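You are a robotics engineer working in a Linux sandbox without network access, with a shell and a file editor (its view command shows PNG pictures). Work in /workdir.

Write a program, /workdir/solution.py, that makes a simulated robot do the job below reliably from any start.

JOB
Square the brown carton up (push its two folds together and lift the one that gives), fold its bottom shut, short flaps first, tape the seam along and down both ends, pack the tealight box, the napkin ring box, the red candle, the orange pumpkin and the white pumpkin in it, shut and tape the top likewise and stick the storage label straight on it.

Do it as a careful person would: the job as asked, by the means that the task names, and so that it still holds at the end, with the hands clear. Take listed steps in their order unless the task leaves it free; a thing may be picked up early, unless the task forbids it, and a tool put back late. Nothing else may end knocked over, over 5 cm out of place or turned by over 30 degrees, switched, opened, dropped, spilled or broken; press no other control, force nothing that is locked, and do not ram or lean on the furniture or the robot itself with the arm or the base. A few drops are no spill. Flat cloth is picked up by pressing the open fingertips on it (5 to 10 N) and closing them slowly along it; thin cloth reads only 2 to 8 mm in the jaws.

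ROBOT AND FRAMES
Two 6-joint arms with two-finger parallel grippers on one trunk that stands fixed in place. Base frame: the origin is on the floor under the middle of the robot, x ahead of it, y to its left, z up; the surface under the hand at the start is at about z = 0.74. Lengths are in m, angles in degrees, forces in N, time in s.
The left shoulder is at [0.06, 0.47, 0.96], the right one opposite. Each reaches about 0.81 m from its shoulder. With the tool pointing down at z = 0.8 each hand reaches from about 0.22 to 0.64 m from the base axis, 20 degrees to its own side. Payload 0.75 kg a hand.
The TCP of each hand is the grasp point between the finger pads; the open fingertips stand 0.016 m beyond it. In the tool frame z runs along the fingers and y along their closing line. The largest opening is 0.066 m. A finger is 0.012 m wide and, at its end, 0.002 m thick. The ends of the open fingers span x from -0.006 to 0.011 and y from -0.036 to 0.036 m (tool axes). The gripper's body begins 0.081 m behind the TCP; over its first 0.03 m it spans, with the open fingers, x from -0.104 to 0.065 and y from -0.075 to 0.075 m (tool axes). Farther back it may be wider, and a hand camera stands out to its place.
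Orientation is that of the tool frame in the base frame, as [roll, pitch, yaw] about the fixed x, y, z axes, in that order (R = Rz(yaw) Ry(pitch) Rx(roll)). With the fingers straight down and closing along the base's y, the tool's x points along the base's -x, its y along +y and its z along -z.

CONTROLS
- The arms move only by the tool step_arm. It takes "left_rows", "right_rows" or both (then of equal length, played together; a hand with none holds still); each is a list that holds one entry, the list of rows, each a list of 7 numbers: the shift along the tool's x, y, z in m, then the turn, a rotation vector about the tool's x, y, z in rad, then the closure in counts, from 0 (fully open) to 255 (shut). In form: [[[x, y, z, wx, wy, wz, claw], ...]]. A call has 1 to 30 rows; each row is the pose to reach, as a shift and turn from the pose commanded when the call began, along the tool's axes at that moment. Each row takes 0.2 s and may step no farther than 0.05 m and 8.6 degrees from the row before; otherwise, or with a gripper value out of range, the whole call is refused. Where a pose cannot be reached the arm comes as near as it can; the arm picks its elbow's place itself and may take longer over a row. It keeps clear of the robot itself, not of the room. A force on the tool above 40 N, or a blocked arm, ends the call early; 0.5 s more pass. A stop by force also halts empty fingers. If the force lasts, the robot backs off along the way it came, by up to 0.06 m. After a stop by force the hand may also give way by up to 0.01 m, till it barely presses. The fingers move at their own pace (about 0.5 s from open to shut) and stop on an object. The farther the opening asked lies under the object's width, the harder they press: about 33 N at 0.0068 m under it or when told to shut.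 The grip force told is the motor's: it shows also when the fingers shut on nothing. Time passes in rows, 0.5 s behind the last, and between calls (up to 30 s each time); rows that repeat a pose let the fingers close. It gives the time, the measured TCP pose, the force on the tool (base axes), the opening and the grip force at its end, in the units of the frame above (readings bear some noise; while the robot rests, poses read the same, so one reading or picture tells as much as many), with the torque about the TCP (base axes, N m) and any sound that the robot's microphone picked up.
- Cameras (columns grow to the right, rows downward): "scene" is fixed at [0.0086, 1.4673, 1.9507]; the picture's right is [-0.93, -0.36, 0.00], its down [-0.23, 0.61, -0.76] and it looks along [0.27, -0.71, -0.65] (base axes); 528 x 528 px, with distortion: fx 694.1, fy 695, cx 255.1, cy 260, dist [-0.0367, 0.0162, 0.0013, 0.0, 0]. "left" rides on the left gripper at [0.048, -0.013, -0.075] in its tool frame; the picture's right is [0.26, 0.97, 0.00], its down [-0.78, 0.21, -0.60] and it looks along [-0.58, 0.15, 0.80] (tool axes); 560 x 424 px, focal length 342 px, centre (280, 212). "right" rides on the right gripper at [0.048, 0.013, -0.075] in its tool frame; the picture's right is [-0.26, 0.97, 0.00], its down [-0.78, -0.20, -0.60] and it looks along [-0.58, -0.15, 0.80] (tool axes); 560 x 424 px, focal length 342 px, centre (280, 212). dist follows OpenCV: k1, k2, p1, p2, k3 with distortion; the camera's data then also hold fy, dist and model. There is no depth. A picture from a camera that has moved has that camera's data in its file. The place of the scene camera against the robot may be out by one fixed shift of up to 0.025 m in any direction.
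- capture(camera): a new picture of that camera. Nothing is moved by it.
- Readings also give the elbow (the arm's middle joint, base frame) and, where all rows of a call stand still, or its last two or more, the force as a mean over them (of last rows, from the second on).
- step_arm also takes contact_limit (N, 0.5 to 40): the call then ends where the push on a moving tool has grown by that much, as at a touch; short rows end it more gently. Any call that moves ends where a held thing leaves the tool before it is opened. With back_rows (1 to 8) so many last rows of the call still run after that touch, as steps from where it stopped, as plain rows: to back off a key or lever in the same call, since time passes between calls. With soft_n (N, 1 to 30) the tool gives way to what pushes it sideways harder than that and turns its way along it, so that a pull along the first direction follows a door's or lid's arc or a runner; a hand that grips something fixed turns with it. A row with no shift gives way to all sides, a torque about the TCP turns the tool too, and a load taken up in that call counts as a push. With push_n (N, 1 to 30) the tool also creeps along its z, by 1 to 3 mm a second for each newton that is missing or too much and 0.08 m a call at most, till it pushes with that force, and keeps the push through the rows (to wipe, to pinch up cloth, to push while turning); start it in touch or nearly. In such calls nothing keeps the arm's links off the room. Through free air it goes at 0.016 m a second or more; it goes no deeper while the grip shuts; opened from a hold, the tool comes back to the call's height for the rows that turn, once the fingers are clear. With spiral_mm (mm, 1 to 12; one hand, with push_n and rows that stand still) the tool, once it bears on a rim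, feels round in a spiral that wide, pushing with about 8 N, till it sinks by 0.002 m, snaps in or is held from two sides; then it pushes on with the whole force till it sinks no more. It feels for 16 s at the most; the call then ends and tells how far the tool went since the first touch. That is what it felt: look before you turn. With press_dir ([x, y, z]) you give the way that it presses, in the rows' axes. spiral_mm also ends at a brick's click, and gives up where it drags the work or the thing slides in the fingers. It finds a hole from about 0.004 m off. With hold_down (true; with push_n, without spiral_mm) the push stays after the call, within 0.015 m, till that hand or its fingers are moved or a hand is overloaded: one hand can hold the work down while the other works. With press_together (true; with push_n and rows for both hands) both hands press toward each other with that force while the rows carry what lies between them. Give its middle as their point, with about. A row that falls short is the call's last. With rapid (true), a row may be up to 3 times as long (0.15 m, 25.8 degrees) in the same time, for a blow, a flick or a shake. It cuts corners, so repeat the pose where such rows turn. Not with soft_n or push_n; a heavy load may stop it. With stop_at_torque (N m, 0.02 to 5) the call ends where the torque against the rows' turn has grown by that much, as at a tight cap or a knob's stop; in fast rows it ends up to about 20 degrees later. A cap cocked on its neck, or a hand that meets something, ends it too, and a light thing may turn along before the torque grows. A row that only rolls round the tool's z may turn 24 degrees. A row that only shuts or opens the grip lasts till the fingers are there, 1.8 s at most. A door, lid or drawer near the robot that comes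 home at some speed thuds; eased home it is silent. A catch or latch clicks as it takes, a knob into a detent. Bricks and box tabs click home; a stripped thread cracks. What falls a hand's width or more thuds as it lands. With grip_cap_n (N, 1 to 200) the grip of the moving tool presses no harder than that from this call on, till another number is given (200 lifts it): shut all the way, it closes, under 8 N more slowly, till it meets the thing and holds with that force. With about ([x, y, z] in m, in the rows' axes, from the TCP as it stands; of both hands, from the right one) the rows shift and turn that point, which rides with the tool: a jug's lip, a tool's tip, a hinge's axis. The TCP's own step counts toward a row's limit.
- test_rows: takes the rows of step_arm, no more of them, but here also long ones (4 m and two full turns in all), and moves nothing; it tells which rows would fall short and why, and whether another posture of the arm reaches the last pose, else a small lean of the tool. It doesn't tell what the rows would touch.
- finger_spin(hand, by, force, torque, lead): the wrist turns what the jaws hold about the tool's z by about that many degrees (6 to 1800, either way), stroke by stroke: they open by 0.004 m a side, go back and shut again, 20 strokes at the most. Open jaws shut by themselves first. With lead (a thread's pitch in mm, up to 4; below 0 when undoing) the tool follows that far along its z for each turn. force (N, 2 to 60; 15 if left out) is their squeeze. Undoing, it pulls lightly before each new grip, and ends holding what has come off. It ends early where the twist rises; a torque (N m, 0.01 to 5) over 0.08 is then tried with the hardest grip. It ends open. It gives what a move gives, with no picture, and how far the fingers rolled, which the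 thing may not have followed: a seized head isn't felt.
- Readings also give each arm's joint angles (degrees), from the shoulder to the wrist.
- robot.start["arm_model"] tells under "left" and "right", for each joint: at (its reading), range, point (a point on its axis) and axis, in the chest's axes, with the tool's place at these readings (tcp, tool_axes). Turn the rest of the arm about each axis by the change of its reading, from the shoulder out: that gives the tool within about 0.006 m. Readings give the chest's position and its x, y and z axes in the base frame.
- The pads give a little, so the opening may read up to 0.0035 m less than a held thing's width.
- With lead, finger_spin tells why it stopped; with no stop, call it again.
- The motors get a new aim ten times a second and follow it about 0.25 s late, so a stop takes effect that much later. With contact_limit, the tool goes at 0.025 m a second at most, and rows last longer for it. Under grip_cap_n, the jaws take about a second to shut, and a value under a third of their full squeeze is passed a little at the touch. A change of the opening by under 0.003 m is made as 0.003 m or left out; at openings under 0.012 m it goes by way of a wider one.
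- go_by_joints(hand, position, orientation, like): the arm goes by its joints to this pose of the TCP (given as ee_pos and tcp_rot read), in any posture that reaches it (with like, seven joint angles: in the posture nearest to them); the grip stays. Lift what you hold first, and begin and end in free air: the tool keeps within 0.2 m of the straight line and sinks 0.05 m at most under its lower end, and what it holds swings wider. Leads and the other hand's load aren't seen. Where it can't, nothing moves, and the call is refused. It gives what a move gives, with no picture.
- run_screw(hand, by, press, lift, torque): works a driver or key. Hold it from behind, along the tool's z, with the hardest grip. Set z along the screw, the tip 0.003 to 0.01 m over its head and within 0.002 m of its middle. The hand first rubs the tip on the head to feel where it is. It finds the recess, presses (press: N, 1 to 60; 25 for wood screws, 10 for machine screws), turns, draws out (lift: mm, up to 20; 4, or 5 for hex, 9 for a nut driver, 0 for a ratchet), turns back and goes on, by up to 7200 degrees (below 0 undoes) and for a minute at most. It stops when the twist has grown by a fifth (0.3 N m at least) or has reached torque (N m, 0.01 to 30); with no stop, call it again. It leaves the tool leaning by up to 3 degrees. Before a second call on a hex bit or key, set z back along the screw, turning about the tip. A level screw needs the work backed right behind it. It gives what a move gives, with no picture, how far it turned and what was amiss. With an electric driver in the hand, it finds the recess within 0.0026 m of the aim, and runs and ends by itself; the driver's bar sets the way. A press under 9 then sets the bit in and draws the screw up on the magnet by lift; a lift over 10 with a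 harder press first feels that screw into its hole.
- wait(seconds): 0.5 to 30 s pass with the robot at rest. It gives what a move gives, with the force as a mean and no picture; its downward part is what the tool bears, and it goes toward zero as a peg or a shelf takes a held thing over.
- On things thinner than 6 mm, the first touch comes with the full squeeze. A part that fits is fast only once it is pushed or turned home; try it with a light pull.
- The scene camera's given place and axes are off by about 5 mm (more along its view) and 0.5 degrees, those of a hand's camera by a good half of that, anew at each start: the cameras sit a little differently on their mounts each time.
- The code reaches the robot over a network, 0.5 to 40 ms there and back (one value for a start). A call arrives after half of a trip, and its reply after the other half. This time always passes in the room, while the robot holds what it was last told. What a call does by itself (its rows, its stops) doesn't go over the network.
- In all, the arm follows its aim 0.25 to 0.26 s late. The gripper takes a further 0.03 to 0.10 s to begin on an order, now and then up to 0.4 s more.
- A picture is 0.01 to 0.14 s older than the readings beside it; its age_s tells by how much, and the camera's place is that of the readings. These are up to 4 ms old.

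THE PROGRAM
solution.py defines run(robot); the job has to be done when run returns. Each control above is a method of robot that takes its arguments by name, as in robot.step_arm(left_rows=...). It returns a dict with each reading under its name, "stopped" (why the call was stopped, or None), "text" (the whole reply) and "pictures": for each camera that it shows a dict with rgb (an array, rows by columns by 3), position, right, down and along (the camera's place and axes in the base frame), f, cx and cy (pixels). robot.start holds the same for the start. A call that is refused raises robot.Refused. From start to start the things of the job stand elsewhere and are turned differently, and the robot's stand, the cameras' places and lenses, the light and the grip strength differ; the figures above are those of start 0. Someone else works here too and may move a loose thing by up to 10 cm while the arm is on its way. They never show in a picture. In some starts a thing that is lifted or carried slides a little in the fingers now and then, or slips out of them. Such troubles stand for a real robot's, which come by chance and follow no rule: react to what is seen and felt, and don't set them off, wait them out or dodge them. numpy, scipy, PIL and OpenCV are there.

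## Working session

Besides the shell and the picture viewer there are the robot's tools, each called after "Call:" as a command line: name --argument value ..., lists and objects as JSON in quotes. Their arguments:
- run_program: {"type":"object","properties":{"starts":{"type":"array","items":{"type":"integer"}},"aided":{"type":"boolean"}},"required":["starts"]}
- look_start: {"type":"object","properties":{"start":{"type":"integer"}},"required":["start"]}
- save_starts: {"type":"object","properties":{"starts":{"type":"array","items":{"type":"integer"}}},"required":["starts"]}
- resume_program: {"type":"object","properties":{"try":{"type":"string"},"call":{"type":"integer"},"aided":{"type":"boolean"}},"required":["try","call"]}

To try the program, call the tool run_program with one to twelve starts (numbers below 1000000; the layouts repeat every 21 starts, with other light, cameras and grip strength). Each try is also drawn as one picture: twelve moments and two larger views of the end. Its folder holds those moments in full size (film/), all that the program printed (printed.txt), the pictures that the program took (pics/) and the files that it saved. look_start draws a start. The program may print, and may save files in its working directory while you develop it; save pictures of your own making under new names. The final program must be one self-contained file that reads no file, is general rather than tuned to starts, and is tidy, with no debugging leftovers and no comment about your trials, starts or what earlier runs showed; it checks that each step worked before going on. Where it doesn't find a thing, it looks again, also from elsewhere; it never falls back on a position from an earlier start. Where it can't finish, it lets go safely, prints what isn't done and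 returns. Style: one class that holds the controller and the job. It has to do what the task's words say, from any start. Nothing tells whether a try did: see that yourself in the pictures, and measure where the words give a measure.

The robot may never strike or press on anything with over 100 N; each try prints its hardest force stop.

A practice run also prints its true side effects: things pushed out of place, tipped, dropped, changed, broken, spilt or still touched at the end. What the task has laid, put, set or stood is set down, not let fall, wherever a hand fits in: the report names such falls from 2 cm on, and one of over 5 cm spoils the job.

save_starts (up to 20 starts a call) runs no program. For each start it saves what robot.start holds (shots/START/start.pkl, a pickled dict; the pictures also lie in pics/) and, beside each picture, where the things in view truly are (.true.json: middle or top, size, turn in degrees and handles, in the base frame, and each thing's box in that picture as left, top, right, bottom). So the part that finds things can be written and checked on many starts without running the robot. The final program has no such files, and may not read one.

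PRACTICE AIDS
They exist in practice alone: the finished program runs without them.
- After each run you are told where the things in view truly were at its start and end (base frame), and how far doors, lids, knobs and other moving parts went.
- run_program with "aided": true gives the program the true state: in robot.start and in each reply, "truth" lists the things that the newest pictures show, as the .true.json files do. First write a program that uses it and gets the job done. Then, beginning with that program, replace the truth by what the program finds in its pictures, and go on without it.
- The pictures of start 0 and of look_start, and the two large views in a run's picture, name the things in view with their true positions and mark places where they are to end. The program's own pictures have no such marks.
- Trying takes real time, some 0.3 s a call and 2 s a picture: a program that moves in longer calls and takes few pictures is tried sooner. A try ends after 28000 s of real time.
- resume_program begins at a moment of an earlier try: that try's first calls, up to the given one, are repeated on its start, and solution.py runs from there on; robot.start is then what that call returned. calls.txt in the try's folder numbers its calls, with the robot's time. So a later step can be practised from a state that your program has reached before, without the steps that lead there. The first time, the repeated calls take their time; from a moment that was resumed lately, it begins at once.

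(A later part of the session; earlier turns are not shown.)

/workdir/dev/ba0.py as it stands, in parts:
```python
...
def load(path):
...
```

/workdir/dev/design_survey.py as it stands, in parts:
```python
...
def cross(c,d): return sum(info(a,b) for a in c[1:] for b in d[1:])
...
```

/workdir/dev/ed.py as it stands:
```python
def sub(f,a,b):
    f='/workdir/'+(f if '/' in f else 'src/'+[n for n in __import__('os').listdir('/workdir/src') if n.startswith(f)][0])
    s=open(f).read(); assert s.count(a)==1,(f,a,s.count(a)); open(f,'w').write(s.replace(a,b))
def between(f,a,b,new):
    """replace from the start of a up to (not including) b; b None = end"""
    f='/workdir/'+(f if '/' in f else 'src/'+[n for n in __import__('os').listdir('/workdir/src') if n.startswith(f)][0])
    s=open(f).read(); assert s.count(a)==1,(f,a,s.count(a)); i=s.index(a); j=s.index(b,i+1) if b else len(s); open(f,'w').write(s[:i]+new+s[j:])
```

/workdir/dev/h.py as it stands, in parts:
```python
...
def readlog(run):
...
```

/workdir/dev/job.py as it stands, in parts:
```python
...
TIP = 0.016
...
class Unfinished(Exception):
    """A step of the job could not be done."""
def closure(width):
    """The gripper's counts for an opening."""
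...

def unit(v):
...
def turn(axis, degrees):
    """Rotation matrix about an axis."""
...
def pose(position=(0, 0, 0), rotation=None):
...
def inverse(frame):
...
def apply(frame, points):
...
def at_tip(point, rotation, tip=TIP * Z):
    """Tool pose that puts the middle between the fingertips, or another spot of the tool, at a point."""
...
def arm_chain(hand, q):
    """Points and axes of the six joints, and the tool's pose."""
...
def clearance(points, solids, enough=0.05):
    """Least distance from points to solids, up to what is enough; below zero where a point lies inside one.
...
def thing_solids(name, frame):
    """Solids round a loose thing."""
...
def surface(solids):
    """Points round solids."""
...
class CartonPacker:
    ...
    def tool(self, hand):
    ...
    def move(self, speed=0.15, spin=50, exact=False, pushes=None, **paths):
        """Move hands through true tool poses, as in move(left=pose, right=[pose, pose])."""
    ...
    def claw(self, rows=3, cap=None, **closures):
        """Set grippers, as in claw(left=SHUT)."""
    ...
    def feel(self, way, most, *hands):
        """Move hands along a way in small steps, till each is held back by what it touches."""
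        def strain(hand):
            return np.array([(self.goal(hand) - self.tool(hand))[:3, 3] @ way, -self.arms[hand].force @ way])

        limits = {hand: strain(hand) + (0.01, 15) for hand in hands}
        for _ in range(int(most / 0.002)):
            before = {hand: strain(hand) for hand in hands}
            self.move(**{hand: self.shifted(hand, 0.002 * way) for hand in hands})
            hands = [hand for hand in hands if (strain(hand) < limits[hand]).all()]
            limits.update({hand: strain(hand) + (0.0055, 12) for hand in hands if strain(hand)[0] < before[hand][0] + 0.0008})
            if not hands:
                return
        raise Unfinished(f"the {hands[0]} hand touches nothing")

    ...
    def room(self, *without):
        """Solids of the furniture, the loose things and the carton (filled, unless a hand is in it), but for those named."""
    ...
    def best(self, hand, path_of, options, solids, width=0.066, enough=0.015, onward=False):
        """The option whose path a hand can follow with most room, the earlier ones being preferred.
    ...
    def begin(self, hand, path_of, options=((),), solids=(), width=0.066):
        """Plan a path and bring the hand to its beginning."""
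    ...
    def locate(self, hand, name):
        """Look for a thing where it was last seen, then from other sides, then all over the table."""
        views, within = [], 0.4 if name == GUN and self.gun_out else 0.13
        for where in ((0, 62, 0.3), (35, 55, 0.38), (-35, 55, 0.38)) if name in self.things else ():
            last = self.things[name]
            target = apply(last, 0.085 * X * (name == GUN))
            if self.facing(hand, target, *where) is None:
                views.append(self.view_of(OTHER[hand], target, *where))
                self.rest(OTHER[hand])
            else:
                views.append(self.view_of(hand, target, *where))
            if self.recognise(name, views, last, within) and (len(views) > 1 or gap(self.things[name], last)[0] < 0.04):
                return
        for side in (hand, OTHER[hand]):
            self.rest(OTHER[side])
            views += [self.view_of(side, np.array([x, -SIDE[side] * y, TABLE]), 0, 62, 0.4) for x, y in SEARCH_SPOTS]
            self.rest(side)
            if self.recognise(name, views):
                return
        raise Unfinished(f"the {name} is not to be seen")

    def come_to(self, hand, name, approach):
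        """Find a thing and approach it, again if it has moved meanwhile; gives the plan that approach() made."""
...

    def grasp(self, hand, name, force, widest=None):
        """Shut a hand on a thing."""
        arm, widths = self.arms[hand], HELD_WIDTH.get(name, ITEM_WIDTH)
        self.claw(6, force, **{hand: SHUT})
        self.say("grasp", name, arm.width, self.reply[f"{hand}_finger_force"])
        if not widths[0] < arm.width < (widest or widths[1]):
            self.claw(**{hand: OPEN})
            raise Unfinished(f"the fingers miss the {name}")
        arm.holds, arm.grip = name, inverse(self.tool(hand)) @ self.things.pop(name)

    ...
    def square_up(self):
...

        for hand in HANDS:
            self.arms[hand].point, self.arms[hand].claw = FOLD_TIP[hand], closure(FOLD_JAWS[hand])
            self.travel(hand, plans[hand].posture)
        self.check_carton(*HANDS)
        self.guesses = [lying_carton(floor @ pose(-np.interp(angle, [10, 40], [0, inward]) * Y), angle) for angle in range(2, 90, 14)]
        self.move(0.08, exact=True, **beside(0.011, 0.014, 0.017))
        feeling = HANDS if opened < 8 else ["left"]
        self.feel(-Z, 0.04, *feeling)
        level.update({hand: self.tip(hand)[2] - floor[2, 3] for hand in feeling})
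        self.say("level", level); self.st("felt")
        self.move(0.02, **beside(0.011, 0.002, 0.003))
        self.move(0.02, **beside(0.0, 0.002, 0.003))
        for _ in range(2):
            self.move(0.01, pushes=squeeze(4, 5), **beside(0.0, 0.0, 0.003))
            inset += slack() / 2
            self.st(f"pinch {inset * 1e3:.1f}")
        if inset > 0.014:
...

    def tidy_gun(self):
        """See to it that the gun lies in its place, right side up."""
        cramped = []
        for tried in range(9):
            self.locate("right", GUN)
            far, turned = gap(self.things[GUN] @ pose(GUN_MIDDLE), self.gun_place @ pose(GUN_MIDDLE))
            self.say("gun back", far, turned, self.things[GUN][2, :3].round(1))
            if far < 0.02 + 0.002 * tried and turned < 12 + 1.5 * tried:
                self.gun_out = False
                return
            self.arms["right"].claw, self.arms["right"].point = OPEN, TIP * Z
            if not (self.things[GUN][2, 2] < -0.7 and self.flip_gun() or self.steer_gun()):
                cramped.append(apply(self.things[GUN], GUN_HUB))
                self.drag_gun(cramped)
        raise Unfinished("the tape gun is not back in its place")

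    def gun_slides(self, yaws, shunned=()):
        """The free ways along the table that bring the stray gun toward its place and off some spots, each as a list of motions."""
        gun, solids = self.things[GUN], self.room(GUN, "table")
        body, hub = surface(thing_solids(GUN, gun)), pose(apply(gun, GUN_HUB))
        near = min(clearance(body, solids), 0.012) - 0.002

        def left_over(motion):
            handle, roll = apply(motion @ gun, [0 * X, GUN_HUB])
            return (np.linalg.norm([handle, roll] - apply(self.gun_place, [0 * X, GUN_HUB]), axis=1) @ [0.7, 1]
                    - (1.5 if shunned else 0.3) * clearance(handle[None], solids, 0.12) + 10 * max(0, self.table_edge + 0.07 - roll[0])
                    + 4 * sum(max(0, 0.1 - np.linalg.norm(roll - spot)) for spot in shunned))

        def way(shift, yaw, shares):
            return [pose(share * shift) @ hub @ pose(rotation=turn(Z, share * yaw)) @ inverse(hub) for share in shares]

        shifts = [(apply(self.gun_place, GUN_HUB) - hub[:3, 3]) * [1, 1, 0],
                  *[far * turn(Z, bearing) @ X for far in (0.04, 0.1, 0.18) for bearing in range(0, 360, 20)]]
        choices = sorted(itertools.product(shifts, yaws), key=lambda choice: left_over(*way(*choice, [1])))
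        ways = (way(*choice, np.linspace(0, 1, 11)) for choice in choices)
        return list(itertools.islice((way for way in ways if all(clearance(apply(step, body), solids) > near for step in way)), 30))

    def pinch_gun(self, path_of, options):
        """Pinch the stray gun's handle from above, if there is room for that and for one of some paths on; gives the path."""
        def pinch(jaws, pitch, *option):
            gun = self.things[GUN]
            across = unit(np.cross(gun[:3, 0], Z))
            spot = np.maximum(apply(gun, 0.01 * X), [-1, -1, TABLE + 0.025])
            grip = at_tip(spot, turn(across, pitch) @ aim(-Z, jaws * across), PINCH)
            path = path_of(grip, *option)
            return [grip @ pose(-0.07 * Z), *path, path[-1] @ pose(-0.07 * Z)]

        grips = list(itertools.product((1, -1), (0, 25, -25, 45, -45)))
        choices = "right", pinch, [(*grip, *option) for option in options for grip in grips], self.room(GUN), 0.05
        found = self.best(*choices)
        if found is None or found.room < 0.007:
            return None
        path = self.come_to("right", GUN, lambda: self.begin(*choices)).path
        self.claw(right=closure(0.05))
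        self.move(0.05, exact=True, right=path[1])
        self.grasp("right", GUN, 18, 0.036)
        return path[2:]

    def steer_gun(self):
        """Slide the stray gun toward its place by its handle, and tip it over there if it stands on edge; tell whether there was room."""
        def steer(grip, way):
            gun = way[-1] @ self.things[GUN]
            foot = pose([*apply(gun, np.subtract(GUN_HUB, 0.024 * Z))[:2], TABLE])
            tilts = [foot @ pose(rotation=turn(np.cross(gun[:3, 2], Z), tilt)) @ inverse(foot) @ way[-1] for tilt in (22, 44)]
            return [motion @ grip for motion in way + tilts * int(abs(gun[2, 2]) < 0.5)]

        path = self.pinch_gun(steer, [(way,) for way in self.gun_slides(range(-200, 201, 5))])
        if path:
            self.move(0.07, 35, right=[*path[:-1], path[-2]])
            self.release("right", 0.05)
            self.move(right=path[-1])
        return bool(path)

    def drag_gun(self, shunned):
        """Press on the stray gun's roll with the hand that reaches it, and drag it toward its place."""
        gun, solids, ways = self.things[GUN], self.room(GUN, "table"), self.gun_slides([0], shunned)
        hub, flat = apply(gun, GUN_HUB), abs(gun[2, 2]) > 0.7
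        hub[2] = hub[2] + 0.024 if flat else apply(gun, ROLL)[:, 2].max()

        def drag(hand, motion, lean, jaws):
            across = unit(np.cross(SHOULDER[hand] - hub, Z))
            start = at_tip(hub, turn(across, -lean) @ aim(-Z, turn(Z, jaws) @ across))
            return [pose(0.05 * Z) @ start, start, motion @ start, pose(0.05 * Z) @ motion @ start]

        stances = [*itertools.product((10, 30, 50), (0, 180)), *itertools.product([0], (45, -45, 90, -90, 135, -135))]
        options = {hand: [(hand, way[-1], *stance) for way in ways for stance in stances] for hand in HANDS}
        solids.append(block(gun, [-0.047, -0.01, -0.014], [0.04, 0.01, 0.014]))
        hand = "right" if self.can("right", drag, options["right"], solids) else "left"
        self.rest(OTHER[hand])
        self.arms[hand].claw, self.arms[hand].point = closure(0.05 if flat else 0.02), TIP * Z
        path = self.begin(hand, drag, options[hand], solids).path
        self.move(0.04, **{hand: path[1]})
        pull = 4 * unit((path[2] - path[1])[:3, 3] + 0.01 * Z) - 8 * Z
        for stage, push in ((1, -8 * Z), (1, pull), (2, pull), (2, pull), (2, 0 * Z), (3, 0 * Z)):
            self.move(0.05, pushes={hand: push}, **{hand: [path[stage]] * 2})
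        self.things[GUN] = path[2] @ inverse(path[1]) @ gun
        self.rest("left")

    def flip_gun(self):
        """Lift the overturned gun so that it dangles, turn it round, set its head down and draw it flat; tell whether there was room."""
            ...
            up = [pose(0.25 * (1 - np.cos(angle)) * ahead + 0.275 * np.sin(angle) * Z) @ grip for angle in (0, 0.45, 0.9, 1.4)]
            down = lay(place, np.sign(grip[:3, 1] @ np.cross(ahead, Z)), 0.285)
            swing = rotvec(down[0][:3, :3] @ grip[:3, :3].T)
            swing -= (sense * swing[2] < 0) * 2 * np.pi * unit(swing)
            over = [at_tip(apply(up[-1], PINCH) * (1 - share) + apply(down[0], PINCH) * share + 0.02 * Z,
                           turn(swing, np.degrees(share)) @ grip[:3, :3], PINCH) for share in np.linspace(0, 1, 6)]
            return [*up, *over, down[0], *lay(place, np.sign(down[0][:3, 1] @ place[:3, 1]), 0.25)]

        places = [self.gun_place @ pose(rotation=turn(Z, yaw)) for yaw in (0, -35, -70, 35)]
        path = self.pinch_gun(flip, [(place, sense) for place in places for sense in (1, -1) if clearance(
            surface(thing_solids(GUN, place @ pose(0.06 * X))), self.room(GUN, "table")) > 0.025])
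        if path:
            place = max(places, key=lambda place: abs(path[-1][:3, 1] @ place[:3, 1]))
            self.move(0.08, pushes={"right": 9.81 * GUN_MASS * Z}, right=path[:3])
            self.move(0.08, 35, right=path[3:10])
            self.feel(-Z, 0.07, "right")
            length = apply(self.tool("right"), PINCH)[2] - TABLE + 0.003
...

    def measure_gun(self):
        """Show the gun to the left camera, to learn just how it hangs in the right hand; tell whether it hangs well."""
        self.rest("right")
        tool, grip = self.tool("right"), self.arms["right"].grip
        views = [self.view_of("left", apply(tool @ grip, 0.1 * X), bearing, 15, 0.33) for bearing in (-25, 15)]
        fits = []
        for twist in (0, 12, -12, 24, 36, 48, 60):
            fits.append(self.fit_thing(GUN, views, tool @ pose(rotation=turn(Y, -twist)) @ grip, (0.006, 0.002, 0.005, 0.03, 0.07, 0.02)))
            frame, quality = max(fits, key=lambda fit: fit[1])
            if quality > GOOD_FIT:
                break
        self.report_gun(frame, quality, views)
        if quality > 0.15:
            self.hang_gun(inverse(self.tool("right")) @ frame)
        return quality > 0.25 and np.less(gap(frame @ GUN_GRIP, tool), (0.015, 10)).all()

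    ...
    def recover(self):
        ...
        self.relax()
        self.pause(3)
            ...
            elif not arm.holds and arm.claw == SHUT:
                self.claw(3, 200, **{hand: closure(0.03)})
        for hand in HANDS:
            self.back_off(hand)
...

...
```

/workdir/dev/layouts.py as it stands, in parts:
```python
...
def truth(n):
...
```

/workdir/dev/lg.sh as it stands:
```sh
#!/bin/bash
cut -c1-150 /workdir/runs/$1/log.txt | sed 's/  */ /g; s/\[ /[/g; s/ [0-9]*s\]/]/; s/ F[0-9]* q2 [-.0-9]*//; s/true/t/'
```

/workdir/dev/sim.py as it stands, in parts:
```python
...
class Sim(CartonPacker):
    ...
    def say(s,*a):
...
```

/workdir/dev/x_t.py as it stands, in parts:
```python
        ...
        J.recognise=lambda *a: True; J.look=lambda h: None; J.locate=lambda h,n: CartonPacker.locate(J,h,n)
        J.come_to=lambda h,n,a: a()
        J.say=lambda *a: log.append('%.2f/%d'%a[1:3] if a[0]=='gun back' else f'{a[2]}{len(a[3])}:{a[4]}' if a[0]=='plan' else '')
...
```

```bash
cd /workdir/dev && sed -n 1,110p h.py | cut -c1-260
```

```text
import sys, os, pickle, time
sys.path.insert(0,'/workdir/dev')
from job import *
np.set_printoptions(precision=4,suppress=True,linewidth=200)
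DRY=[]
class Proxy:
    def __init__(s,r): s.r=r; s.n=0; s.start=r.start; s.Refused=r.Refused; s.T={}; s.fresh=set(); s.up(r.start)
    def up(s,x):
        s.fresh=set()
        for t in x.get('truth',[]) or []:
            n=t['name'].replace('brown carton ',''); s.T[n]=t; s.fresh.add(n)
    def __getattr__(s,k):
        f=getattr(s.r,k)
        def g(**a):
            x=f(**a); s.n+=1; s.up(x)
            extra=[l for l in x['text'].split('\n') if not l.startswith(('time:','left_','right_','chest','taken','stops so far','stopped in','heard: rip')) and 'joints allow' not in l]
            if x.get('stopped') or extra: [print(f'[{s.n}] !! {k}',x.get('stopped'),extra,file=f,flush=True) for f in (open('log.txt','a'),)]
            return x
        return g
class Dev(CartonPacker):
    def __init__(self,robot,state=None):
        if state is None: super().__init__(Proxy(robot))
        else:
            d=pickle.load(open(state if state[0]=='/' else '/workdir/runs/'+state+'.pkl','rb')); n=d.pop('_n'); T=d.pop('_T')
            self.__dict__.update(d); self.robot=Proxy(robot); self.robot.n=n; self.robot.T={**T,**self.robot.T}; self.heard=''
            fresh=CartonPacker(robot) if 'left_joint angles' in robot.start else None
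            for h in HANDS:
                for k,v in fresh.arms[h].__dict__.items(): self.arms[h].__dict__.setdefault(k,v)
            for k,v in fresh.__dict__.items(): self.__dict__.setdefault(k,v)
            if 'time' in robot.start: print('resumed',n,self.reply['time'],robot.start['time'])
        os.makedirs('v',exist_ok=True)
    def say(self,*a): print(f'[{self.robot.n} {self.reply["time"]:.0f}s]',*[round(float(x),4) if isinstance(x,(float,np.floating)) else x for x in a],flush=True,file=open('log.txt','a'))
    def note(self,reply):
        super().note(reply)
        with open('log.pk','ab') as f: pickle.dump({h:(self.robot.n,reply['time'],a.sent,a.read,a.goal,a.push,np.array(reply[h+'_force']),np.array(reply[h+'_moment']),a.width) for h,a in self.arms.items()},f)
        return reply
    def mark(self,name):
        self.note(self.robot.wait(seconds=0.5))
        d={k:v for k,v in self.__dict__.items() if k!='robot'}; d['_n']=self.robot.n; d['_T']=self.robot.T
        pickle.dump(d,open(name+'.pkl','wb')); self.say('MARK',name)
    def look(self,hand,tag=''):
        v=super().look(hand); v.truth={k:self.robot.T[k] for k in self.robot.fresh}; v.tools={h:self.tool(h) for h in HANDS}; v.n=self.robot.n
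        pickle.dump(v,open(f'v/{self.robot.n:04d}_{hand}{tag}.pkl','wb')); cv2.imwrite(f'v/{self.robot.n:04d}_{hand}{tag}.jpg',v.rgb[...,::-1])
        return v
    def report_carton(self,c,q,views):
        T=self.robot.T; e=''
        if 'left wall' in T and 'right wall' in T:
            B=true_box(self,0); e='err %s y%.1f'%(((c.frame-B)[:3,3]*1e3).round(),(np.degrees(np.arctan2(-c.frame[0,1],c.frame[1,1])-np.arctan2(B[1,0],B[0,0]))+90)%180-90)
        self.say('carton q%.2f'%q,e,'skew %.1f'%c.skew,c.upper.round()); self.st('',''); pickle.dump((self.carton,c,[v.n for v in views]),open(f'v/{self.robot.n:04d}.fit','wb'))
        for v in views: cv2.imwrite(f'v/{v.n:04d}_fit.jpg',draw(v,carton_solids(c)))
    def report_thing(self,name,frame,match,q):
        t=self.robot.T.get({GUN:'red tape gun',LABEL:'storage label'}.get(name,name)); e=''
        if t: e=((frame[:3,3]-np.array(t['handles'][0] if name==GUN else t['centre']))*1e3).round(),'y%.0f'%((np.degrees(np.arctan2(frame[1,0],frame[0,0]))-t['yaw']+45)%90-45)
        self.say('see',name,'m%.2f q%.2f'%(match,q),*e)
    def report_gun(self,frame=None,q=0,views=(),tag=''):
        arm=self.arms['right']; G=self.tool('right')@arm.grip; g=self.robot.T.get('red tape gun'); B=self.carton.frame
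        if frame is not None:
            D=inverse(G)@frame; self.say('gun fit q%.2f'%q,(D[:3,3]*1e3).round(),np.degrees(rotvec(D[:3,:3])).round(1)); G=frame
            for v in views:
                im=np.ascontiguousarray(v.rgb[...,::-1]); im[~v.clear]//=2
                for _,p in SHAPES[GUN]+[(0,lathe([(.012,-.025),(.012,.025)],ROLLER[:2]))]: cv2.polylines(im,[cv2.convexHull(project(v,apply(G,p))[0].round().astype(np.int32))],True,(255,255,0))
                cv2.imwrite(f'v/{v.n:04d}_fit.jpg',im)
        e=''
        if g:
            hd=np.array(g['handles'][0]); d=G[:3,:3].T@(np.array(g['centre'])-hd); T=self.robot.T
            sw=np.cross(unit([.0934,.017,0]),unit(d)); ro=hd+G[:3,:3]@cv2.Rodrigues(sw)[0]@[.2345,-.035,0]
            e='true',(apply(inverse(true_box(self,0)),ro)*1e3).round().astype(int),'sw',np.degrees(sw[1:]).round().astype(int)
        self.say(tag,(apply(inverse(B)@G,ROLLER)*1e3).round().astype(int),*e,'w%.1f F%d q2 %.1f'%(arm.width*1e3,np.linalg.norm(arm.force),np.degrees(arm.asked-arm.read)[1]),self.heard.replace('heard: ',''))
    def report_dangle(self):
        g=self.robot.T.get('red tape gun'); arm=self.arms['right']; hd=np.array(g['handles'][0]); d=np.array(g['centre'])-hd
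        self.say('dangle','' if 'red tape gun' in self.robot.fresh else 'old',((hd-self.tip('right'))*1e3).round().astype(int),'slope %.0f hd %.0f foot %.3f'%(np.degrees(np.arcsin(-unit(d)[2])),np.degrees(np.arctan2(d[1],d[0])),g['foot_top_z'][0]),'e',((self.t
    def report_label(self,tag,q=0,frame=None,views=()):
        if not views: self.snap()
        t=self.robot.T.get('storage label'); arm=self.arms['right']; e=''
        if t:
            F=self.tool('right')@arm.grip if arm.holds and tag!='laid' else self.carton.frame@pose(.058*Z,turn(Z,90))
            e=(apply(inverse(F),t['centre'])*1e3).round(),'tilt',t['tilt'],'y%.0f'%((t['yaw']-np.degrees(np.arctan2(F[1,1],F[0,1]))+45)%90-45)
        if frame is not None: D=inverse(F)@frame if t else frame; e=(*e,'fit',(D[:3,3]*1e3).round(),np.degrees(rotvec(D[:3,:3])).round(1))
        for v in views:
            im=np.ascontiguousarray(v.rgb[...,::-1]); cv2.polylines(im,[cv2.convexHull(project(v,apply(frame,SHAPES[LABEL][0][1]))[0].round().astype(np.int32))],True,(255,0,0)); cv2.imwrite(f'v/{v.n:04d}_fit.jpg',im)
        self.say('label',tag,'q%.2f'%q,*e)
    def attempt(self,step,*d):
        self.stepname=step.__name__+''.join('_'+x.split()[0] for x in d[:1] if x not in HANDS)
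        while os.path.exists(self.stepname+'.pkl'): self.stepname+='2'
        self.say('STEP',self.stepname)
        if step.__name__=='let_go' and not getattr(self,'LETGO',0): return
        ok=super().attempt(step,*d)
        if ok: self.done=getattr(self,'done',0)+1; self.mark(self.stepname)
        return ok
    def complain(self,t):
        import traceback
        self.nt=getattr(self,'nt',0)+1; self.say('TROUBLE',self.nt,self.stepname,str(t)[:130],'@',' '.join(f'{f.name}:{f.lineno}' for f in traceback.extract_tb(t.__traceback__)[1:]))
        self.snap('_trouble'); self.mark(f'trouble{self.nt}')
    def go_on(self,most=99):
        """work() without the steps already done"""
        A,k=self.attempt,[0]; d0=getattr(self,'done',0)
        def att(*a):
            k[0]+=1
            return True if k[0]<=d0 or k[0]>d0+most else A(*a)
        type(self).attempt,old=(lambda s,*a:att(*a)),type(self).attempt
        self.work(); type(self).attempt=old
    def plan(self,hand,path_of,options=((),),*a,**k): return super().plan(hand,path_of,getattr(self,'FORCE',{}).get(path_of.__name__,options),*a,**k)
    def snap(self,tag=''):
        p=self.robot.capture(camera='scene')['pictures']['scene']; cv2.imwrite(f'v/{self.robot.n:04d}_scene{tag}.jpg',p['rgb'][...,::-1])
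    def st(self,tag='',hands='lr'):
        T=self.robot.T; F=self.robot.fresh
        a=' '.join(''.join(w[0] for w in n.split())+f'={T[n]["now"]:.1f}' for n in sorted(F) if 'now' in T[n] and abs(T[n]['now'])>0.6 and not('bottom' in n and abs(T[n]['now']-90)<.6) and n!='back wall' and not(n=='left wall' and 'right wall' in F))
        c=T['brown carton'] if 'brown carton' in F else None
        self.say(tag,a,'C(%d %d %d y%d t%d)'%(*np.round(np.array(c['centre'])*1e3),c['yaw'],c['tilt']) if c else '',*['|%s e%d,%d,%d F%.1f,%.1f,%.0f w%.1f'%(h[0],*np.round((self.tool(h)-self.goal(h))[:3,3]*1e3),*self.felt(h),self.arms[h].width*1e3) for h in HA
```

```bash
cd /workdir/dev && cat > rd.py <<'E'
"""rd.py RUN hand n n n ... readings"""
from h import *
L={e['right'][0]:e for e in readlog(sys.argv[1])}; h=sys.argv[2]
for n in map(int,sys.argv[3:]):
    if n in L:
        _,t,sent,read,goal,push,F,M,w=L[n][h]; T,G=arm_chain(h,read)[2],arm_chain(h,goal)[2]
        print(n,'tip',apply(T,TIP*Z).round(3),'e',((T-G)[:3,3]*1e3).round(),'q',np.degrees(read).round().astype(int),'F',F.round(),'push',push.round(),'w%.1f'%(w*1e3))
E
python3 rd.py 105_start37 right 271 272 273 451 452 453 483 484 485
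```

```text
271 tip [ 0.623 -0.637  0.787] e [13. 17. 20.] q [ -2  58  58 -49  69 -72] F [-9.  5. 20.] push [0. 0. 0.] w49.7
272 tip [ 0.624 -0.638  0.786] e [13. 17. 20.] q [ -2  58  58 -49  69 -72] F [-2.  8. 31.] push [0. 0. 0.] w49.7
273 tip [ 0.623 -0.637  0.787] e [13. 17. 21.] q [ -2  57  58 -49  69 -72] F [-2. -0.  2.] push [0. 0. 0.] w49.7
451 tip [ 0.736 -0.473  0.793] e [ 8. 14. 24.] q [ 10  60  52 -52  47 -96] F [-11.   0.  20.] push [0. 0. 0.] w50.0
452 tip [ 0.737 -0.473  0.792] e [ 9. 14. 23.] q [ 10  61  52 -51  47 -97] F [-7.  3. 31.] push [0. 0. 0.] w50.0
453 tip [ 0.736 -0.472  0.792] e [ 8. 15. 23.] q [ 10  61  52 -51  47 -97] F [-3. -1.  2.] push [0. 0. 0.] w50.0
483 tip [ 0.753 -0.485  0.792] e [ 7. 11. 21.] q [   9   65   43  -47   49 -103] F [-15.   1.  26.] push [0. 0. 0.] w50.0
484 tip [ 0.753 -0.485  0.791] e [ 8. 11. 21.] q [   9   65   43  -47   49 -103] F [-13.   2.  35.] push [0. 0. 0.] w50.0
485 tip [ 0.754 -0.485  0.793] e [ 8. 11. 23.] q [   9   65   43  -48   49 -102] F [-6. -2.  2.] push [0. 0. 0.] w50.0
```

```bash
cd /workdir/dev && sh lg.sh 105_start21 | sed -n '/^\[797\]/,/^\[863\]/p' | grep "see tape" | awk '{print $1,$5,$6,$7,$8,$9,$10}' | tr '\n' '|' | cut -c1-1500; echo; python3 - <<'E'
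from off import *
import glob
fs=sorted(glob.glob('/workdir/runs/105_start21/v/08[12]*_right.pkl'))
for f in fs:
    v=pickle.load(open(f,'rb')); g=v.truth.get('red tape gun'); print(f[-14:],g and (g['centre'],g['handles'],g['tilt'],g['foot_top_z']))
E
python3 mont.py -c 3 -s 0.7 $(ls ../runs/105_start21/v/08[12]*_right.jpg | head -3)
```

```text
[817] m1.02 q0.08 [19. -36. -139.] y-18|[817] m0.74 q0.25 [117. 77. -146.] y7|[817] m0.62 q0.06 [-43. 85. -151.] y22|[817] m0.63 q0.08 [-45. 85. -141.] y23|[817] m0.40 q0.32 [-9. 15. 7.] y-14|[817] m0.78 q0.21 [-69. 209. -77.] y-30|[817] m0.80 q0.27 [-119. 171. -79.] y28|[817] m0.52 q0.09 [-38. 96. -85.] y10|[817] m0.51 q0.05 [-56. 56. -81.] y15|[820] m1.05 q0.17 [95. 120. -138.] y-31|[820] m0.98 q0.14 [-64. 56. -147.] y21|[820] m0.63 q0.08 [-48. 86. -150.] y24|[820] m0.65 q0.07 [-50. 83. -141.] y27|[820] m0.50 q0.09 [-15. 12. 6.] y-35|[820] m0.75 q0.09 [107. 63. -78.] y-35|[820] m0.89 q0.14 [-51. 8. -78.] y34|[820] m0.52 q0.05 [-68. 88. -85.] y-7|[820] m0.52 q0.04 [-50. 49. -81.] y15|[823] m0.71 q0.09 [96. 112. -139.] y-35|[823] m0.97 q0.26 [-102. 71. -147.] y7|[823] m0.53 q0.07 [-55. 87. -151.] y29|[823] m0.54 q0.07 [-51. 93. -141.] y24|[823] m0.81 q0.19 [0. -2. 6.] y15|[823] m0.56 q0.10 [-57. 67. -76.] y29|[823] m0.61 q0.00 [-139. -81. -78.] y-29|[823] m0.44 q0.09 [-89. -96. -85.] y13|[823] m0.39 q0.07 [-96. -102. -80.] y11|[843] m0.67 q0.08 [-11. 45. -139.] y-33|[843] m0.82 q0.14 [-56. 102. -147.] y33|[843] m0.39 q0.07 [-54. 87. -152.] y28|[843] m0.42 q0.07 [-59. 88. -141.] y31|[843] m0.78 q0.35 [2. -6. 8.] y-0|[843] m0.51 q0.08 [-119. -110. -78.] y-42|[843] m0.69 q0.20 [-78. 158. -78.] y-33|[843] m0.38 q0.06 [-113. 36. -85.] y-26|[843] m0.31 q0.07 [-112. 28. -81.] y-33|[863] m0.72 q0.08 [167. 665. -139.] y-6|

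0817_right.pkl ([0.392, -0.274, 0.827], [[0.35, -0.3, 0.908]], 90, [0.671, 0.983])
0820_right.pkl ([0.392, -0.274, 0.827], [[0.35, -0.3, 0.908]], 90, [0.671, 0.983])
0823_right.pkl ([0.392, -0.274, 0.827], [[0.35, -0.3, 0.908]], 90, [0.671, 0.983])
0827_right.pkl ([0.392, -0.274, 0.827], [[0.35, -0.3, 0.908]], 90, [0.671, 0.983])
```

View /tmp/a.png

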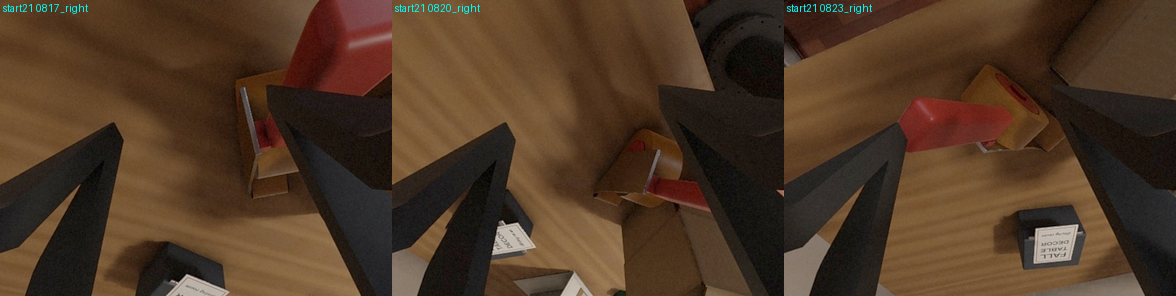

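```bash
cd /workdir && sed -n '/def spot(/,/def fit_carton/p' src/30_see.py | head -120
```

```text
    def spot(self, name, views, lie, near=None, within=0):
        """Roughly where a thing is that lies in a given way: where the view from above best matches its coloured parts."""
        parts = [(colours, points @ lie[:3, :3].T) for colours, points in shown_parts(name, lie) if colours]
        middle, half = ((0.52, 0), (0.4, 0.95)) if near is None else (near[:2, 3], (within + 0.2,) * 2)
        step, size = 0.003, int(max(np.abs(points).max() for _, points in parts) / 0.003) + 16
        layers = {}
        for colours, points in dict(parts[::-1]).items():
            level = pose([*middle, TABLE + lie[2, 3] + points[:, 2].mean()])
            layers[colours], places = self.top_view(views, level, half, step, lambda view: self.tint(view, *colours),
                                                    carton_solids(self.carton)[:8] if name in ITEMS else ())
        allowed = places[..., 0] > self.table_edge - 0.03
        for other, place in self.things.items():
            if other != name and not (name == GUN and self.gun_out):
                taken = apply(place, SHAPES[other][-1][1].mean(0))
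                allowed &= np.linalg.norm((places - taken)[..., :2], axis=-1) > (0.03 if other in ITEMS else 0.08)
        if name in ITEMS:
            allowed &= np.linalg.norm(np.abs(places) - SHOULDER["left"], axis=-1) < 0.86
        if name == GUN:
            allowed &= np.linalg.norm(places - SHOULDER["right"], axis=-1) < 1.05
        if near is not None:
            allowed &= np.linalg.norm(places[..., :2] - middle, axis=-1) < within
        best = (-np.inf, None)
        for yaw in [0] if name in ROUND else range(-90, 270 if name == GUN else 90, 5):
            score = 0
            for colours, layer in layers.items():
                shape = np.zeros((2 * size + 1,) * 2, np.float32)
                for points in [points for wanted, points in parts if wanted == colours]:
                    outline = (points @ turn(Z, -yaw))[:, :2] / step + size
                    cv2.fillConvexPoly(shape, cv2.convexHull(np.round(outline).astype(np.int32)), 1)
                rim = cv2.dilate(shape, np.ones((17, 17))) - cv2.dilate(shape, np.ones((3, 3)))
                score = score + cv2.filter2D(layer, -1, shape / shape.sum() - (1 + (colours == ("white",))) * rim / rim.sum())
            score = np.where(allowed, score, -1)
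            if score.max() > best[0]:
                best = (score.max(), pose([*places.reshape(-1, 3)[score.argmax(), :2], TABLE], turn(Z, yaw)) @ lie)
        return best[1], best[0]

    def edge_profiles(self, view, pixels, normals, colours):
        """How clearly an edge crosses each of the short lines that run through pixels along their normals."""
        lines = (pixels[:, None] + np.arange(-SEARCH, SEARCH + 1)[:, None] * normals[:, None]).astype(np.float32)

        def read(layer, aside=0):
            shift = (aside * normals[:, None, ::-1] * [1, -1]).astype(np.float32)
            return cv2.remap(layer.astype(np.float32), lines + shift, None, cv2.INTER_LINEAR)

        picture = np.log(cv2.GaussianBlur(view.rgb + 15.0, (0, 0), 0.8))
        slopes = np.array([np.gradient(read(picture, aside), axis=1) for aside in (-4, -2, 0, 2, 4)])
        slope = np.linalg.norm(slopes.mean(0), axis=-1)
        strength = np.tanh(np.maximum(slope - np.linalg.norm(slopes.std(0), axis=-1) - 0.006, 0) / 0.04)
        strength *= slope >= ndimage.maximum_filter1d(slope, 3)
        if colours:
            tint = read(self.tint(view, *colours))
            strength *= 0.3 + 0.7 * np.clip(np.roll(tint, 3, axis=1) - np.roll(tint, -3, axis=1), 0, 1)
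        return strength, read(cv2.erode(np.pad(view.clear[1:-1, 1:-1], 1).astype(np.uint8), np.ones((9, 9)))) > 0.99

    def fit_edges(self, views, vertices, outlines, spread):
        """Values, expected within their spread of zero, that lay a model's edges on the edges in the views.

        vertices(values) gives the model's points, outlines(view, values) its edges in a view.
        Also tells what share of the edges was found.
        """
        free = np.diag(spread)[np.array(spread) > 0]
        x = np.zeros(len(free))
        for scale in (1.0, 0.5, 0.2):
            moved = np.array([vertices((x + step) @ free) for step in np.vstack([0 * x, 0.01 * np.eye(len(x))])])
            found = []
            for view in views:
                for lines, shares, colours in outlines(view, x @ free):
                    start, way = moved[:, lines[:, 0]], moved[:, lines[:, 1]] - moved[:, lines[:, 0]]
                    pixels, depth = project(view, start + shares * way)
                    ahead = project(view, start[0] + (shares + 0.01) * way[0])[0]
                    normals = unit((ahead - pixels[0])[:, ::-1] * [1, -1] + 1e-9)
                    inside = (depth[0] > 0.05) & (np.abs(pixels[0] - view.centre) < view.centre).all(1)
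                    if inside.any():
                        found.append((((pixels[1:] - pixels[0]) * normals).sum(-1).T[inside] / 0.01,
                                      *self.edge_profiles(view, pixels[0, inside], normals[inside], colours)))
            if not found:
                return x @ free, 0.0
            slopes, strength, clear = map(np.vstack, zip(*found))
            rows, mean, scatter = np.arange(len(slopes)), 0 * x, np.eye(len(x)) * scale ** 2
            for blur in np.geomspace(1 + 5 * scale, 1.2, 9):
                reach = np.arange(-int(2.5 * blur), int(2.5 * blur) + 1)
                nearby = np.max([np.roll(strength, k, axis=1) * np.exp(-0.5 * (k / blur) ** 2) for k in reach], axis=0)
                nearby = np.where(clear, nearby, 0.3)
                nearby[:, [0, -1]] = 0
                trials = self.dice.multivariate_normal(mean, scatter, 700)
                at = np.clip(np.round(trials @ slopes.T).astype(int) + SEARCH, 0, 2 * SEARCH)
                best = np.argsort(((x + trials) ** 2).sum(1) * 0.002 - nearby[rows, at].mean(1))[:30]
                mean, scatter = trials[best].mean(0), 1.3 * np.cov(trials[best].T) + 0.05 * scatter
            x = x + mean
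        seen = clear[rows, at[best[0]]]
        return x @ free, nearby[rows, at[best[0]]][seen].sum() / (seen.sum() + 5)

    def fit_thing(self, name, views, frame, spread=(0.006, 0.006, 0.0015, 0, 0, 0.08), lie=np.eye(4)):
        """Shift and turn a thing, in the axes of what it lies on, till its outline fits the views; also tell how well it does."""
        parts = shown_parts(name, frame)

        def placed(values):
            return frame @ inverse(lie) @ small_motion(values[:3], values[3:] * (name not in ROUND)) @ lie

        def vertices(values):
            return apply(placed(values), np.vstack([points for _, points in parts]))

        def outlines(view, values):
            first, points = 0, vertices(values)
            for colours, part in parts:
                pixels = project(view, points[first:first + len(part)])[0].astype(np.float32)
                ring = first + cv2.convexHull(pixels, returnPoints=False)[:, 0]
                first += len(part)
                yield *along_lines(points, np.column_stack([ring, np.roll(ring, -1)]), 0.004), colours

        values, quality = self.fit_edges(views, vertices, outlines, spread)
        return placed(values), quality

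    def fit_carton(self, views, carton, shift=0.012, yaw=4, skew=3, flaps=5):
```

```bash
cd /workdir/dev && grep -n "self.feel(" ../src/*.py | cut -c1-120; python3 - <<'E'
from ed import *
sub('35','''        views, within = [], 0.4 if name == GUN and self.gun_out else 0.13
        for where in ((0, 62, 0.3), (35, 55, 0.38), (-35, 55, 0.38)) if name in self.things else ():''',
'''        views, (within, far) = [], (0.4, 0.42) if name == GUN and self.gun_out else (0.13, 0.3)
        for where in ((0, 62, far), (35, 55, max(far, 0.38)), (-35, 55, max(far, 0.38))) if name in self.things else ():''')
sub('10','''"""Move hands along a way in small steps, till each is held back by what it touches."""''','''"""Move hands along a way in small steps, till each is held back by what it touches; tell whether they all are."""''')
sub('10','''            if not hands:
                return
        raise Unfinished(f"the {hands[0]} hand touches nothing")''','''            if not hands:
                break
        return not hands''')
sub('40','''        self.feel(-Z, 0.04, *feeling)
''','''        if not self.feel(-Z, 0.04, *feeling):
            raise Unfinished("the fingers do not find the table")
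''')
between('50','    def tidy_gun(','    def gun_slides(','''    def tidy_gun(self):
        """See to it that the gun lies in its place, right side up."""
        cramped = []
        for tried in range(9):
            self.locate("right", GUN)
            gun = self.things[GUN]
            far, turned = gap(gun @ pose(GUN_MIDDLE), self.gun_place @ pose(GUN_MIDDLE))
            self.say("gun back", far, turned, self.things[GUN][2, :3].round(1))
            if far < 0.02 + 0.002 * tried and turned < 12 + 1.5 * tried:
                self.gun_out = False
                return
            self.arms["right"].claw, self.arms["right"].point = OPEN, TIP * Z
            overturned = gun[2, 2] < -0.7
            if not (self.flip_gun() if overturned else self.steer_gun()):
                cramped.append(apply(gun, GUN_HUB))
                if not (overturned and self.steer_gun(cramped)):
                    self.drag_gun(cramped)
        raise Unfinished("the tape gun is not back in its place")

''')
between('50','    def pinch_gun(','    def drag_gun(','''    def pinch_gun(self, path_of, options):
        """Pinch the stray gun's handle from above, if there is room for that and for one of some paths on; gives the plan."""
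        def grip_of(jaws, pitch):
            across = unit(np.cross(self.things[GUN][:3, 0], Z))
            spot = np.maximum(apply(self.things[GUN], 0.01 * X), [-1, -1, TABLE + 0.025])
            return at_tip(spot, turn(across, pitch) @ aim(-Z, jaws * across), PINCH)

        def pinch(stance, *option):
            path = path_of(grip_of(*stance), *option)
            return [path[0] @ pose(-0.07 * Z), *path, path[-1] @ pose(-0.07 * Z)]

        stances = [stance for stance in itertools.product((1, -1), (0, 25, -25, 45, -45))
                   if clearance(apply(grip_of(*stance), HAND_POINTS), thing_solids(GUN, self.things[GUN])) > 0.012]
        choices = "right", pinch, [(stance, *option) for option in options for stance in stances], self.room(GUN), 0.05
        found = self.best(*choices)
        if found is None or found.room < 0.007:
            return None
        found = self.come_to("right", GUN, lambda: self.begin(*choices))
        self.claw(right=closure(0.05))
        self.move(0.05, exact=True, right=found.path[1])
        self.claw(6, 18, right=SHUT)
        if not 0.017 < self.arms["right"].width < 0.036:
            raise Unfinished("the fingers miss the tape gun's handle")
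        return found

    def steer_gun(self, shunned=()):
        """Slide the stray gun toward its place by its handle, and tip it over there if it stands on edge; tell whether there was room."""
        def steer(grip, way):
            gun = way[-1] @ self.things[GUN]
            foot = pose([*apply(gun, np.subtract(GUN_HUB, 0.024 * Z))[:2], TABLE])
            tilts = [foot @ pose(rotation=turn(np.cross(gun[:3, 2], Z), tilt)) @ inverse(foot) @ way[-1] for tilt in (22, 44)]
            return [motion @ grip for motion in way + tilts * int(abs(gun[2, 2]) < 0.5)]

        plan = self.pinch_gun(steer, [(way,) for way in self.gun_slides(range(-200, 201, 5), shunned)])
        if plan:
            self.move(0.07, 35, right=[*plan.path[2:-1], plan.path[-2]])
            self.things[GUN] = plan.option[1][-1] @ self.things[GUN]
            self.claw(3, 200, right=closure(0.05))
            self.move(right=plan.path[-1])
        return bool(plan)

''')
between('50','        places = [self.gun_place @ pose(rotation=turn(Z, yaw))','    def measure_gun(','''        places = [pose(-aside * Y) @ self.gun_place @ pose(rotation=turn(Z, yaw)) for aside in (0, 0.12) for yaw in (0, -35, -70, 35)]
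        plan = self.pinch_gun(flip, [(place, sense) for place in places for sense in (1, -1) if clearance(
            surface(thing_solids(GUN, place @ pose(0.06 * X))), self.room(GUN, "table")) > 0.025])
        if plan:
            path, place = plan.path, plan.option[1]
            self.move(0.08, pushes={"right": 9.81 * GUN_MASS * Z}, right=path[2:5])
            self.move(0.08, 35, right=path[5:12])
            self.feel(-Z, 0.06, "right")
            length = apply(self.tool("right"), PINCH)[2] - TABLE + 0.003
            self.move(0.07, pushes={"right": 0 * Z}, right=lay(place, np.sign(path[-1][:3, 1] @ place[:3, 1]), length))
            self.things[GUN] = place
            self.claw(3, 200, right=closure(0.05))
            self.move(right=path[-1])
        return bool(plan)

''')
sub('35','def grasp(self, hand, name, force, widest=None):','def grasp(self, hand, name, force):')
sub('35','< (widest or widths[1]):','< widths[1]:')
E
grep -n "grasp(" ../src/*.py | cut -c1-140; sed -n '/def claw\|def step_arm\|class Fake/,+14p' off.py sim.py | cut -c1-240 | head -70
```

```text
../src/40_carton.py:170:        self.feel(-Z, 0.04, *feeling)
../src/50_tape.py:190:            self.feel(-Z, 0.07, "right")
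../src/35_things.py:67:    def grasp(self, hand, name, force):
../src/50_tape.py:42:        self.grasp("right", GUN, 200)
../src/60_pack.py:67:        self.grasp(hand, name, 11)
../src/70_label.py:29:        self.grasp("right", LABEL, 200)
class Fake:
    class Refused(Exception): pass
    def __init__(s): s.start=pickle.load(open('/workdir/shots/5/start.pkl','rb')); s.t=0; s.n=0
    def rep(s):
        s.n+=1; d=dict(time=s.t,stopped=None,text='heard: rip snap')
        for k,a in s.J.arms.items():
            T=arm_chain(k,a.goal)[2]
            d.update({k+'_ee_pos':T[:3,3],k+'_tcp_rot':Rotation.from_matrix(T[:3,:3]).as_euler('xyz',degrees=True),k+'_joint angles':np.degrees(np.insert(a.goal,2,0)),k+'_width':max(0.066*(1-a.claw/255),getattr(s.J,'fake_width',0) if a.claw
        return d
    def step_arm(s,**k):
        for n,r in k.items():
            if n.endswith('_rows') and n!='back_rows':
                r=np.array(r[0]); P=[np.eye(4)]+[small_motion(x[:3],x[3:6]) for x in r]; m=len(r)
                g=np.array([gap(a,b) for a,b in zip(P,P[1:])]).max(0)
                assert g[0]<.15 and g[1]<25.8,g
```

```bash
cd /workdir/dev && python3 - <<'E'
from ed import *
sub('90','self.claw(3, 200, **{hand: closure(0.03)})','self.claw(3, 200, **{hand: closure(np.clip(arm.width + 0.02, 0.03, 0.066))})')
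sub('dev/x_t.py',"J.come_to=lambda h,n,a: a()","J.come_to=lambda h,n,a: a(); J.fake_width=.022")
E
cat build.py; grep -n "feel" off.py sim.py | cut -c1-200; grep -nE "self\.(say|st|mark|report_\w+|felt)\b" ../src/*.py | grep -vE "^\S+\s+self\.(say|st|report_\w+)\(.*\)$" | cut -c1-200; grep -n ";" ../src/*.py | grep -v '"""' | grep -v "#" | cut -c1-160
```

```text
import glob
def source():
    return ''.join(open(f).read() for f in sorted(glob.glob('/workdir/src/*.py')))
def write():
    open('/workdir/dev/job.py','w').write(source())
if __name__=='__main__': write()

def undefined(path='/workdir/dev/job.py'):
    import dis,builtins,ast,re
    src=open(path).read(); code=compile(src,path,'exec'); top={i.argval for i in dis.get_instructions(code) if i.opname=='STORE_NAME'}; used=set()
    def walk(c):
        used.update(i.argval for i in dis.get_instructions(c) if i.opname=='LOAD_GLOBAL' or (c is code and i.opname=='LOAD_NAME'))
        for k in c.co_consts:
            if hasattr(k,'co_code'): walk(k)
    walk(code)
    defs=set(re.findall(r'def (\w+)\(',src))|set(re.findall(r'self\.(\w+)(?:\[:\])?(?:, self\.[\w.]+)* =',src))|set(re.findall(r', self\.(\w+)(?=(?:, self\.\w+)* =)',src))
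    calls={c for c in re.findall(r'self\.(\w+)\(',src) if c not in defs and not c.startswith('report_') and c not in('st','say','mark','snap')}
    return sorted(used-top-set(dir(builtins)))+sorted(calls),sorted(top-used-{'__doc__','run'})
../src/15_plan.py:73:                    if tried > 100: self.say("route", hand, tried, len(route), margins.ravel())
../src/50_tape.py:323:            for row in shades: self.say("tape", " ".join("  ." if np.isnan(x) else "%3d" % (100 * x) for x in row))
../src/50_tape.py:413:            if abs(y) > 0.1: self.report_gun(tag=round(pull, 1))
../src/15_plan.py:120:        Gives the option, the posture to begin in and the room; None if there is no path to follow.
../src/40_carton.py:57:        The left bears on it with both fingertips; the right with one, while the other lies on top and sets its height.
../src/40_carton.py:173:        self.say("level", level); self.st("felt")
../src/90_job.py:94:            print("Not done: " + "; ".join(step[0] for step in steps) + ".")
```

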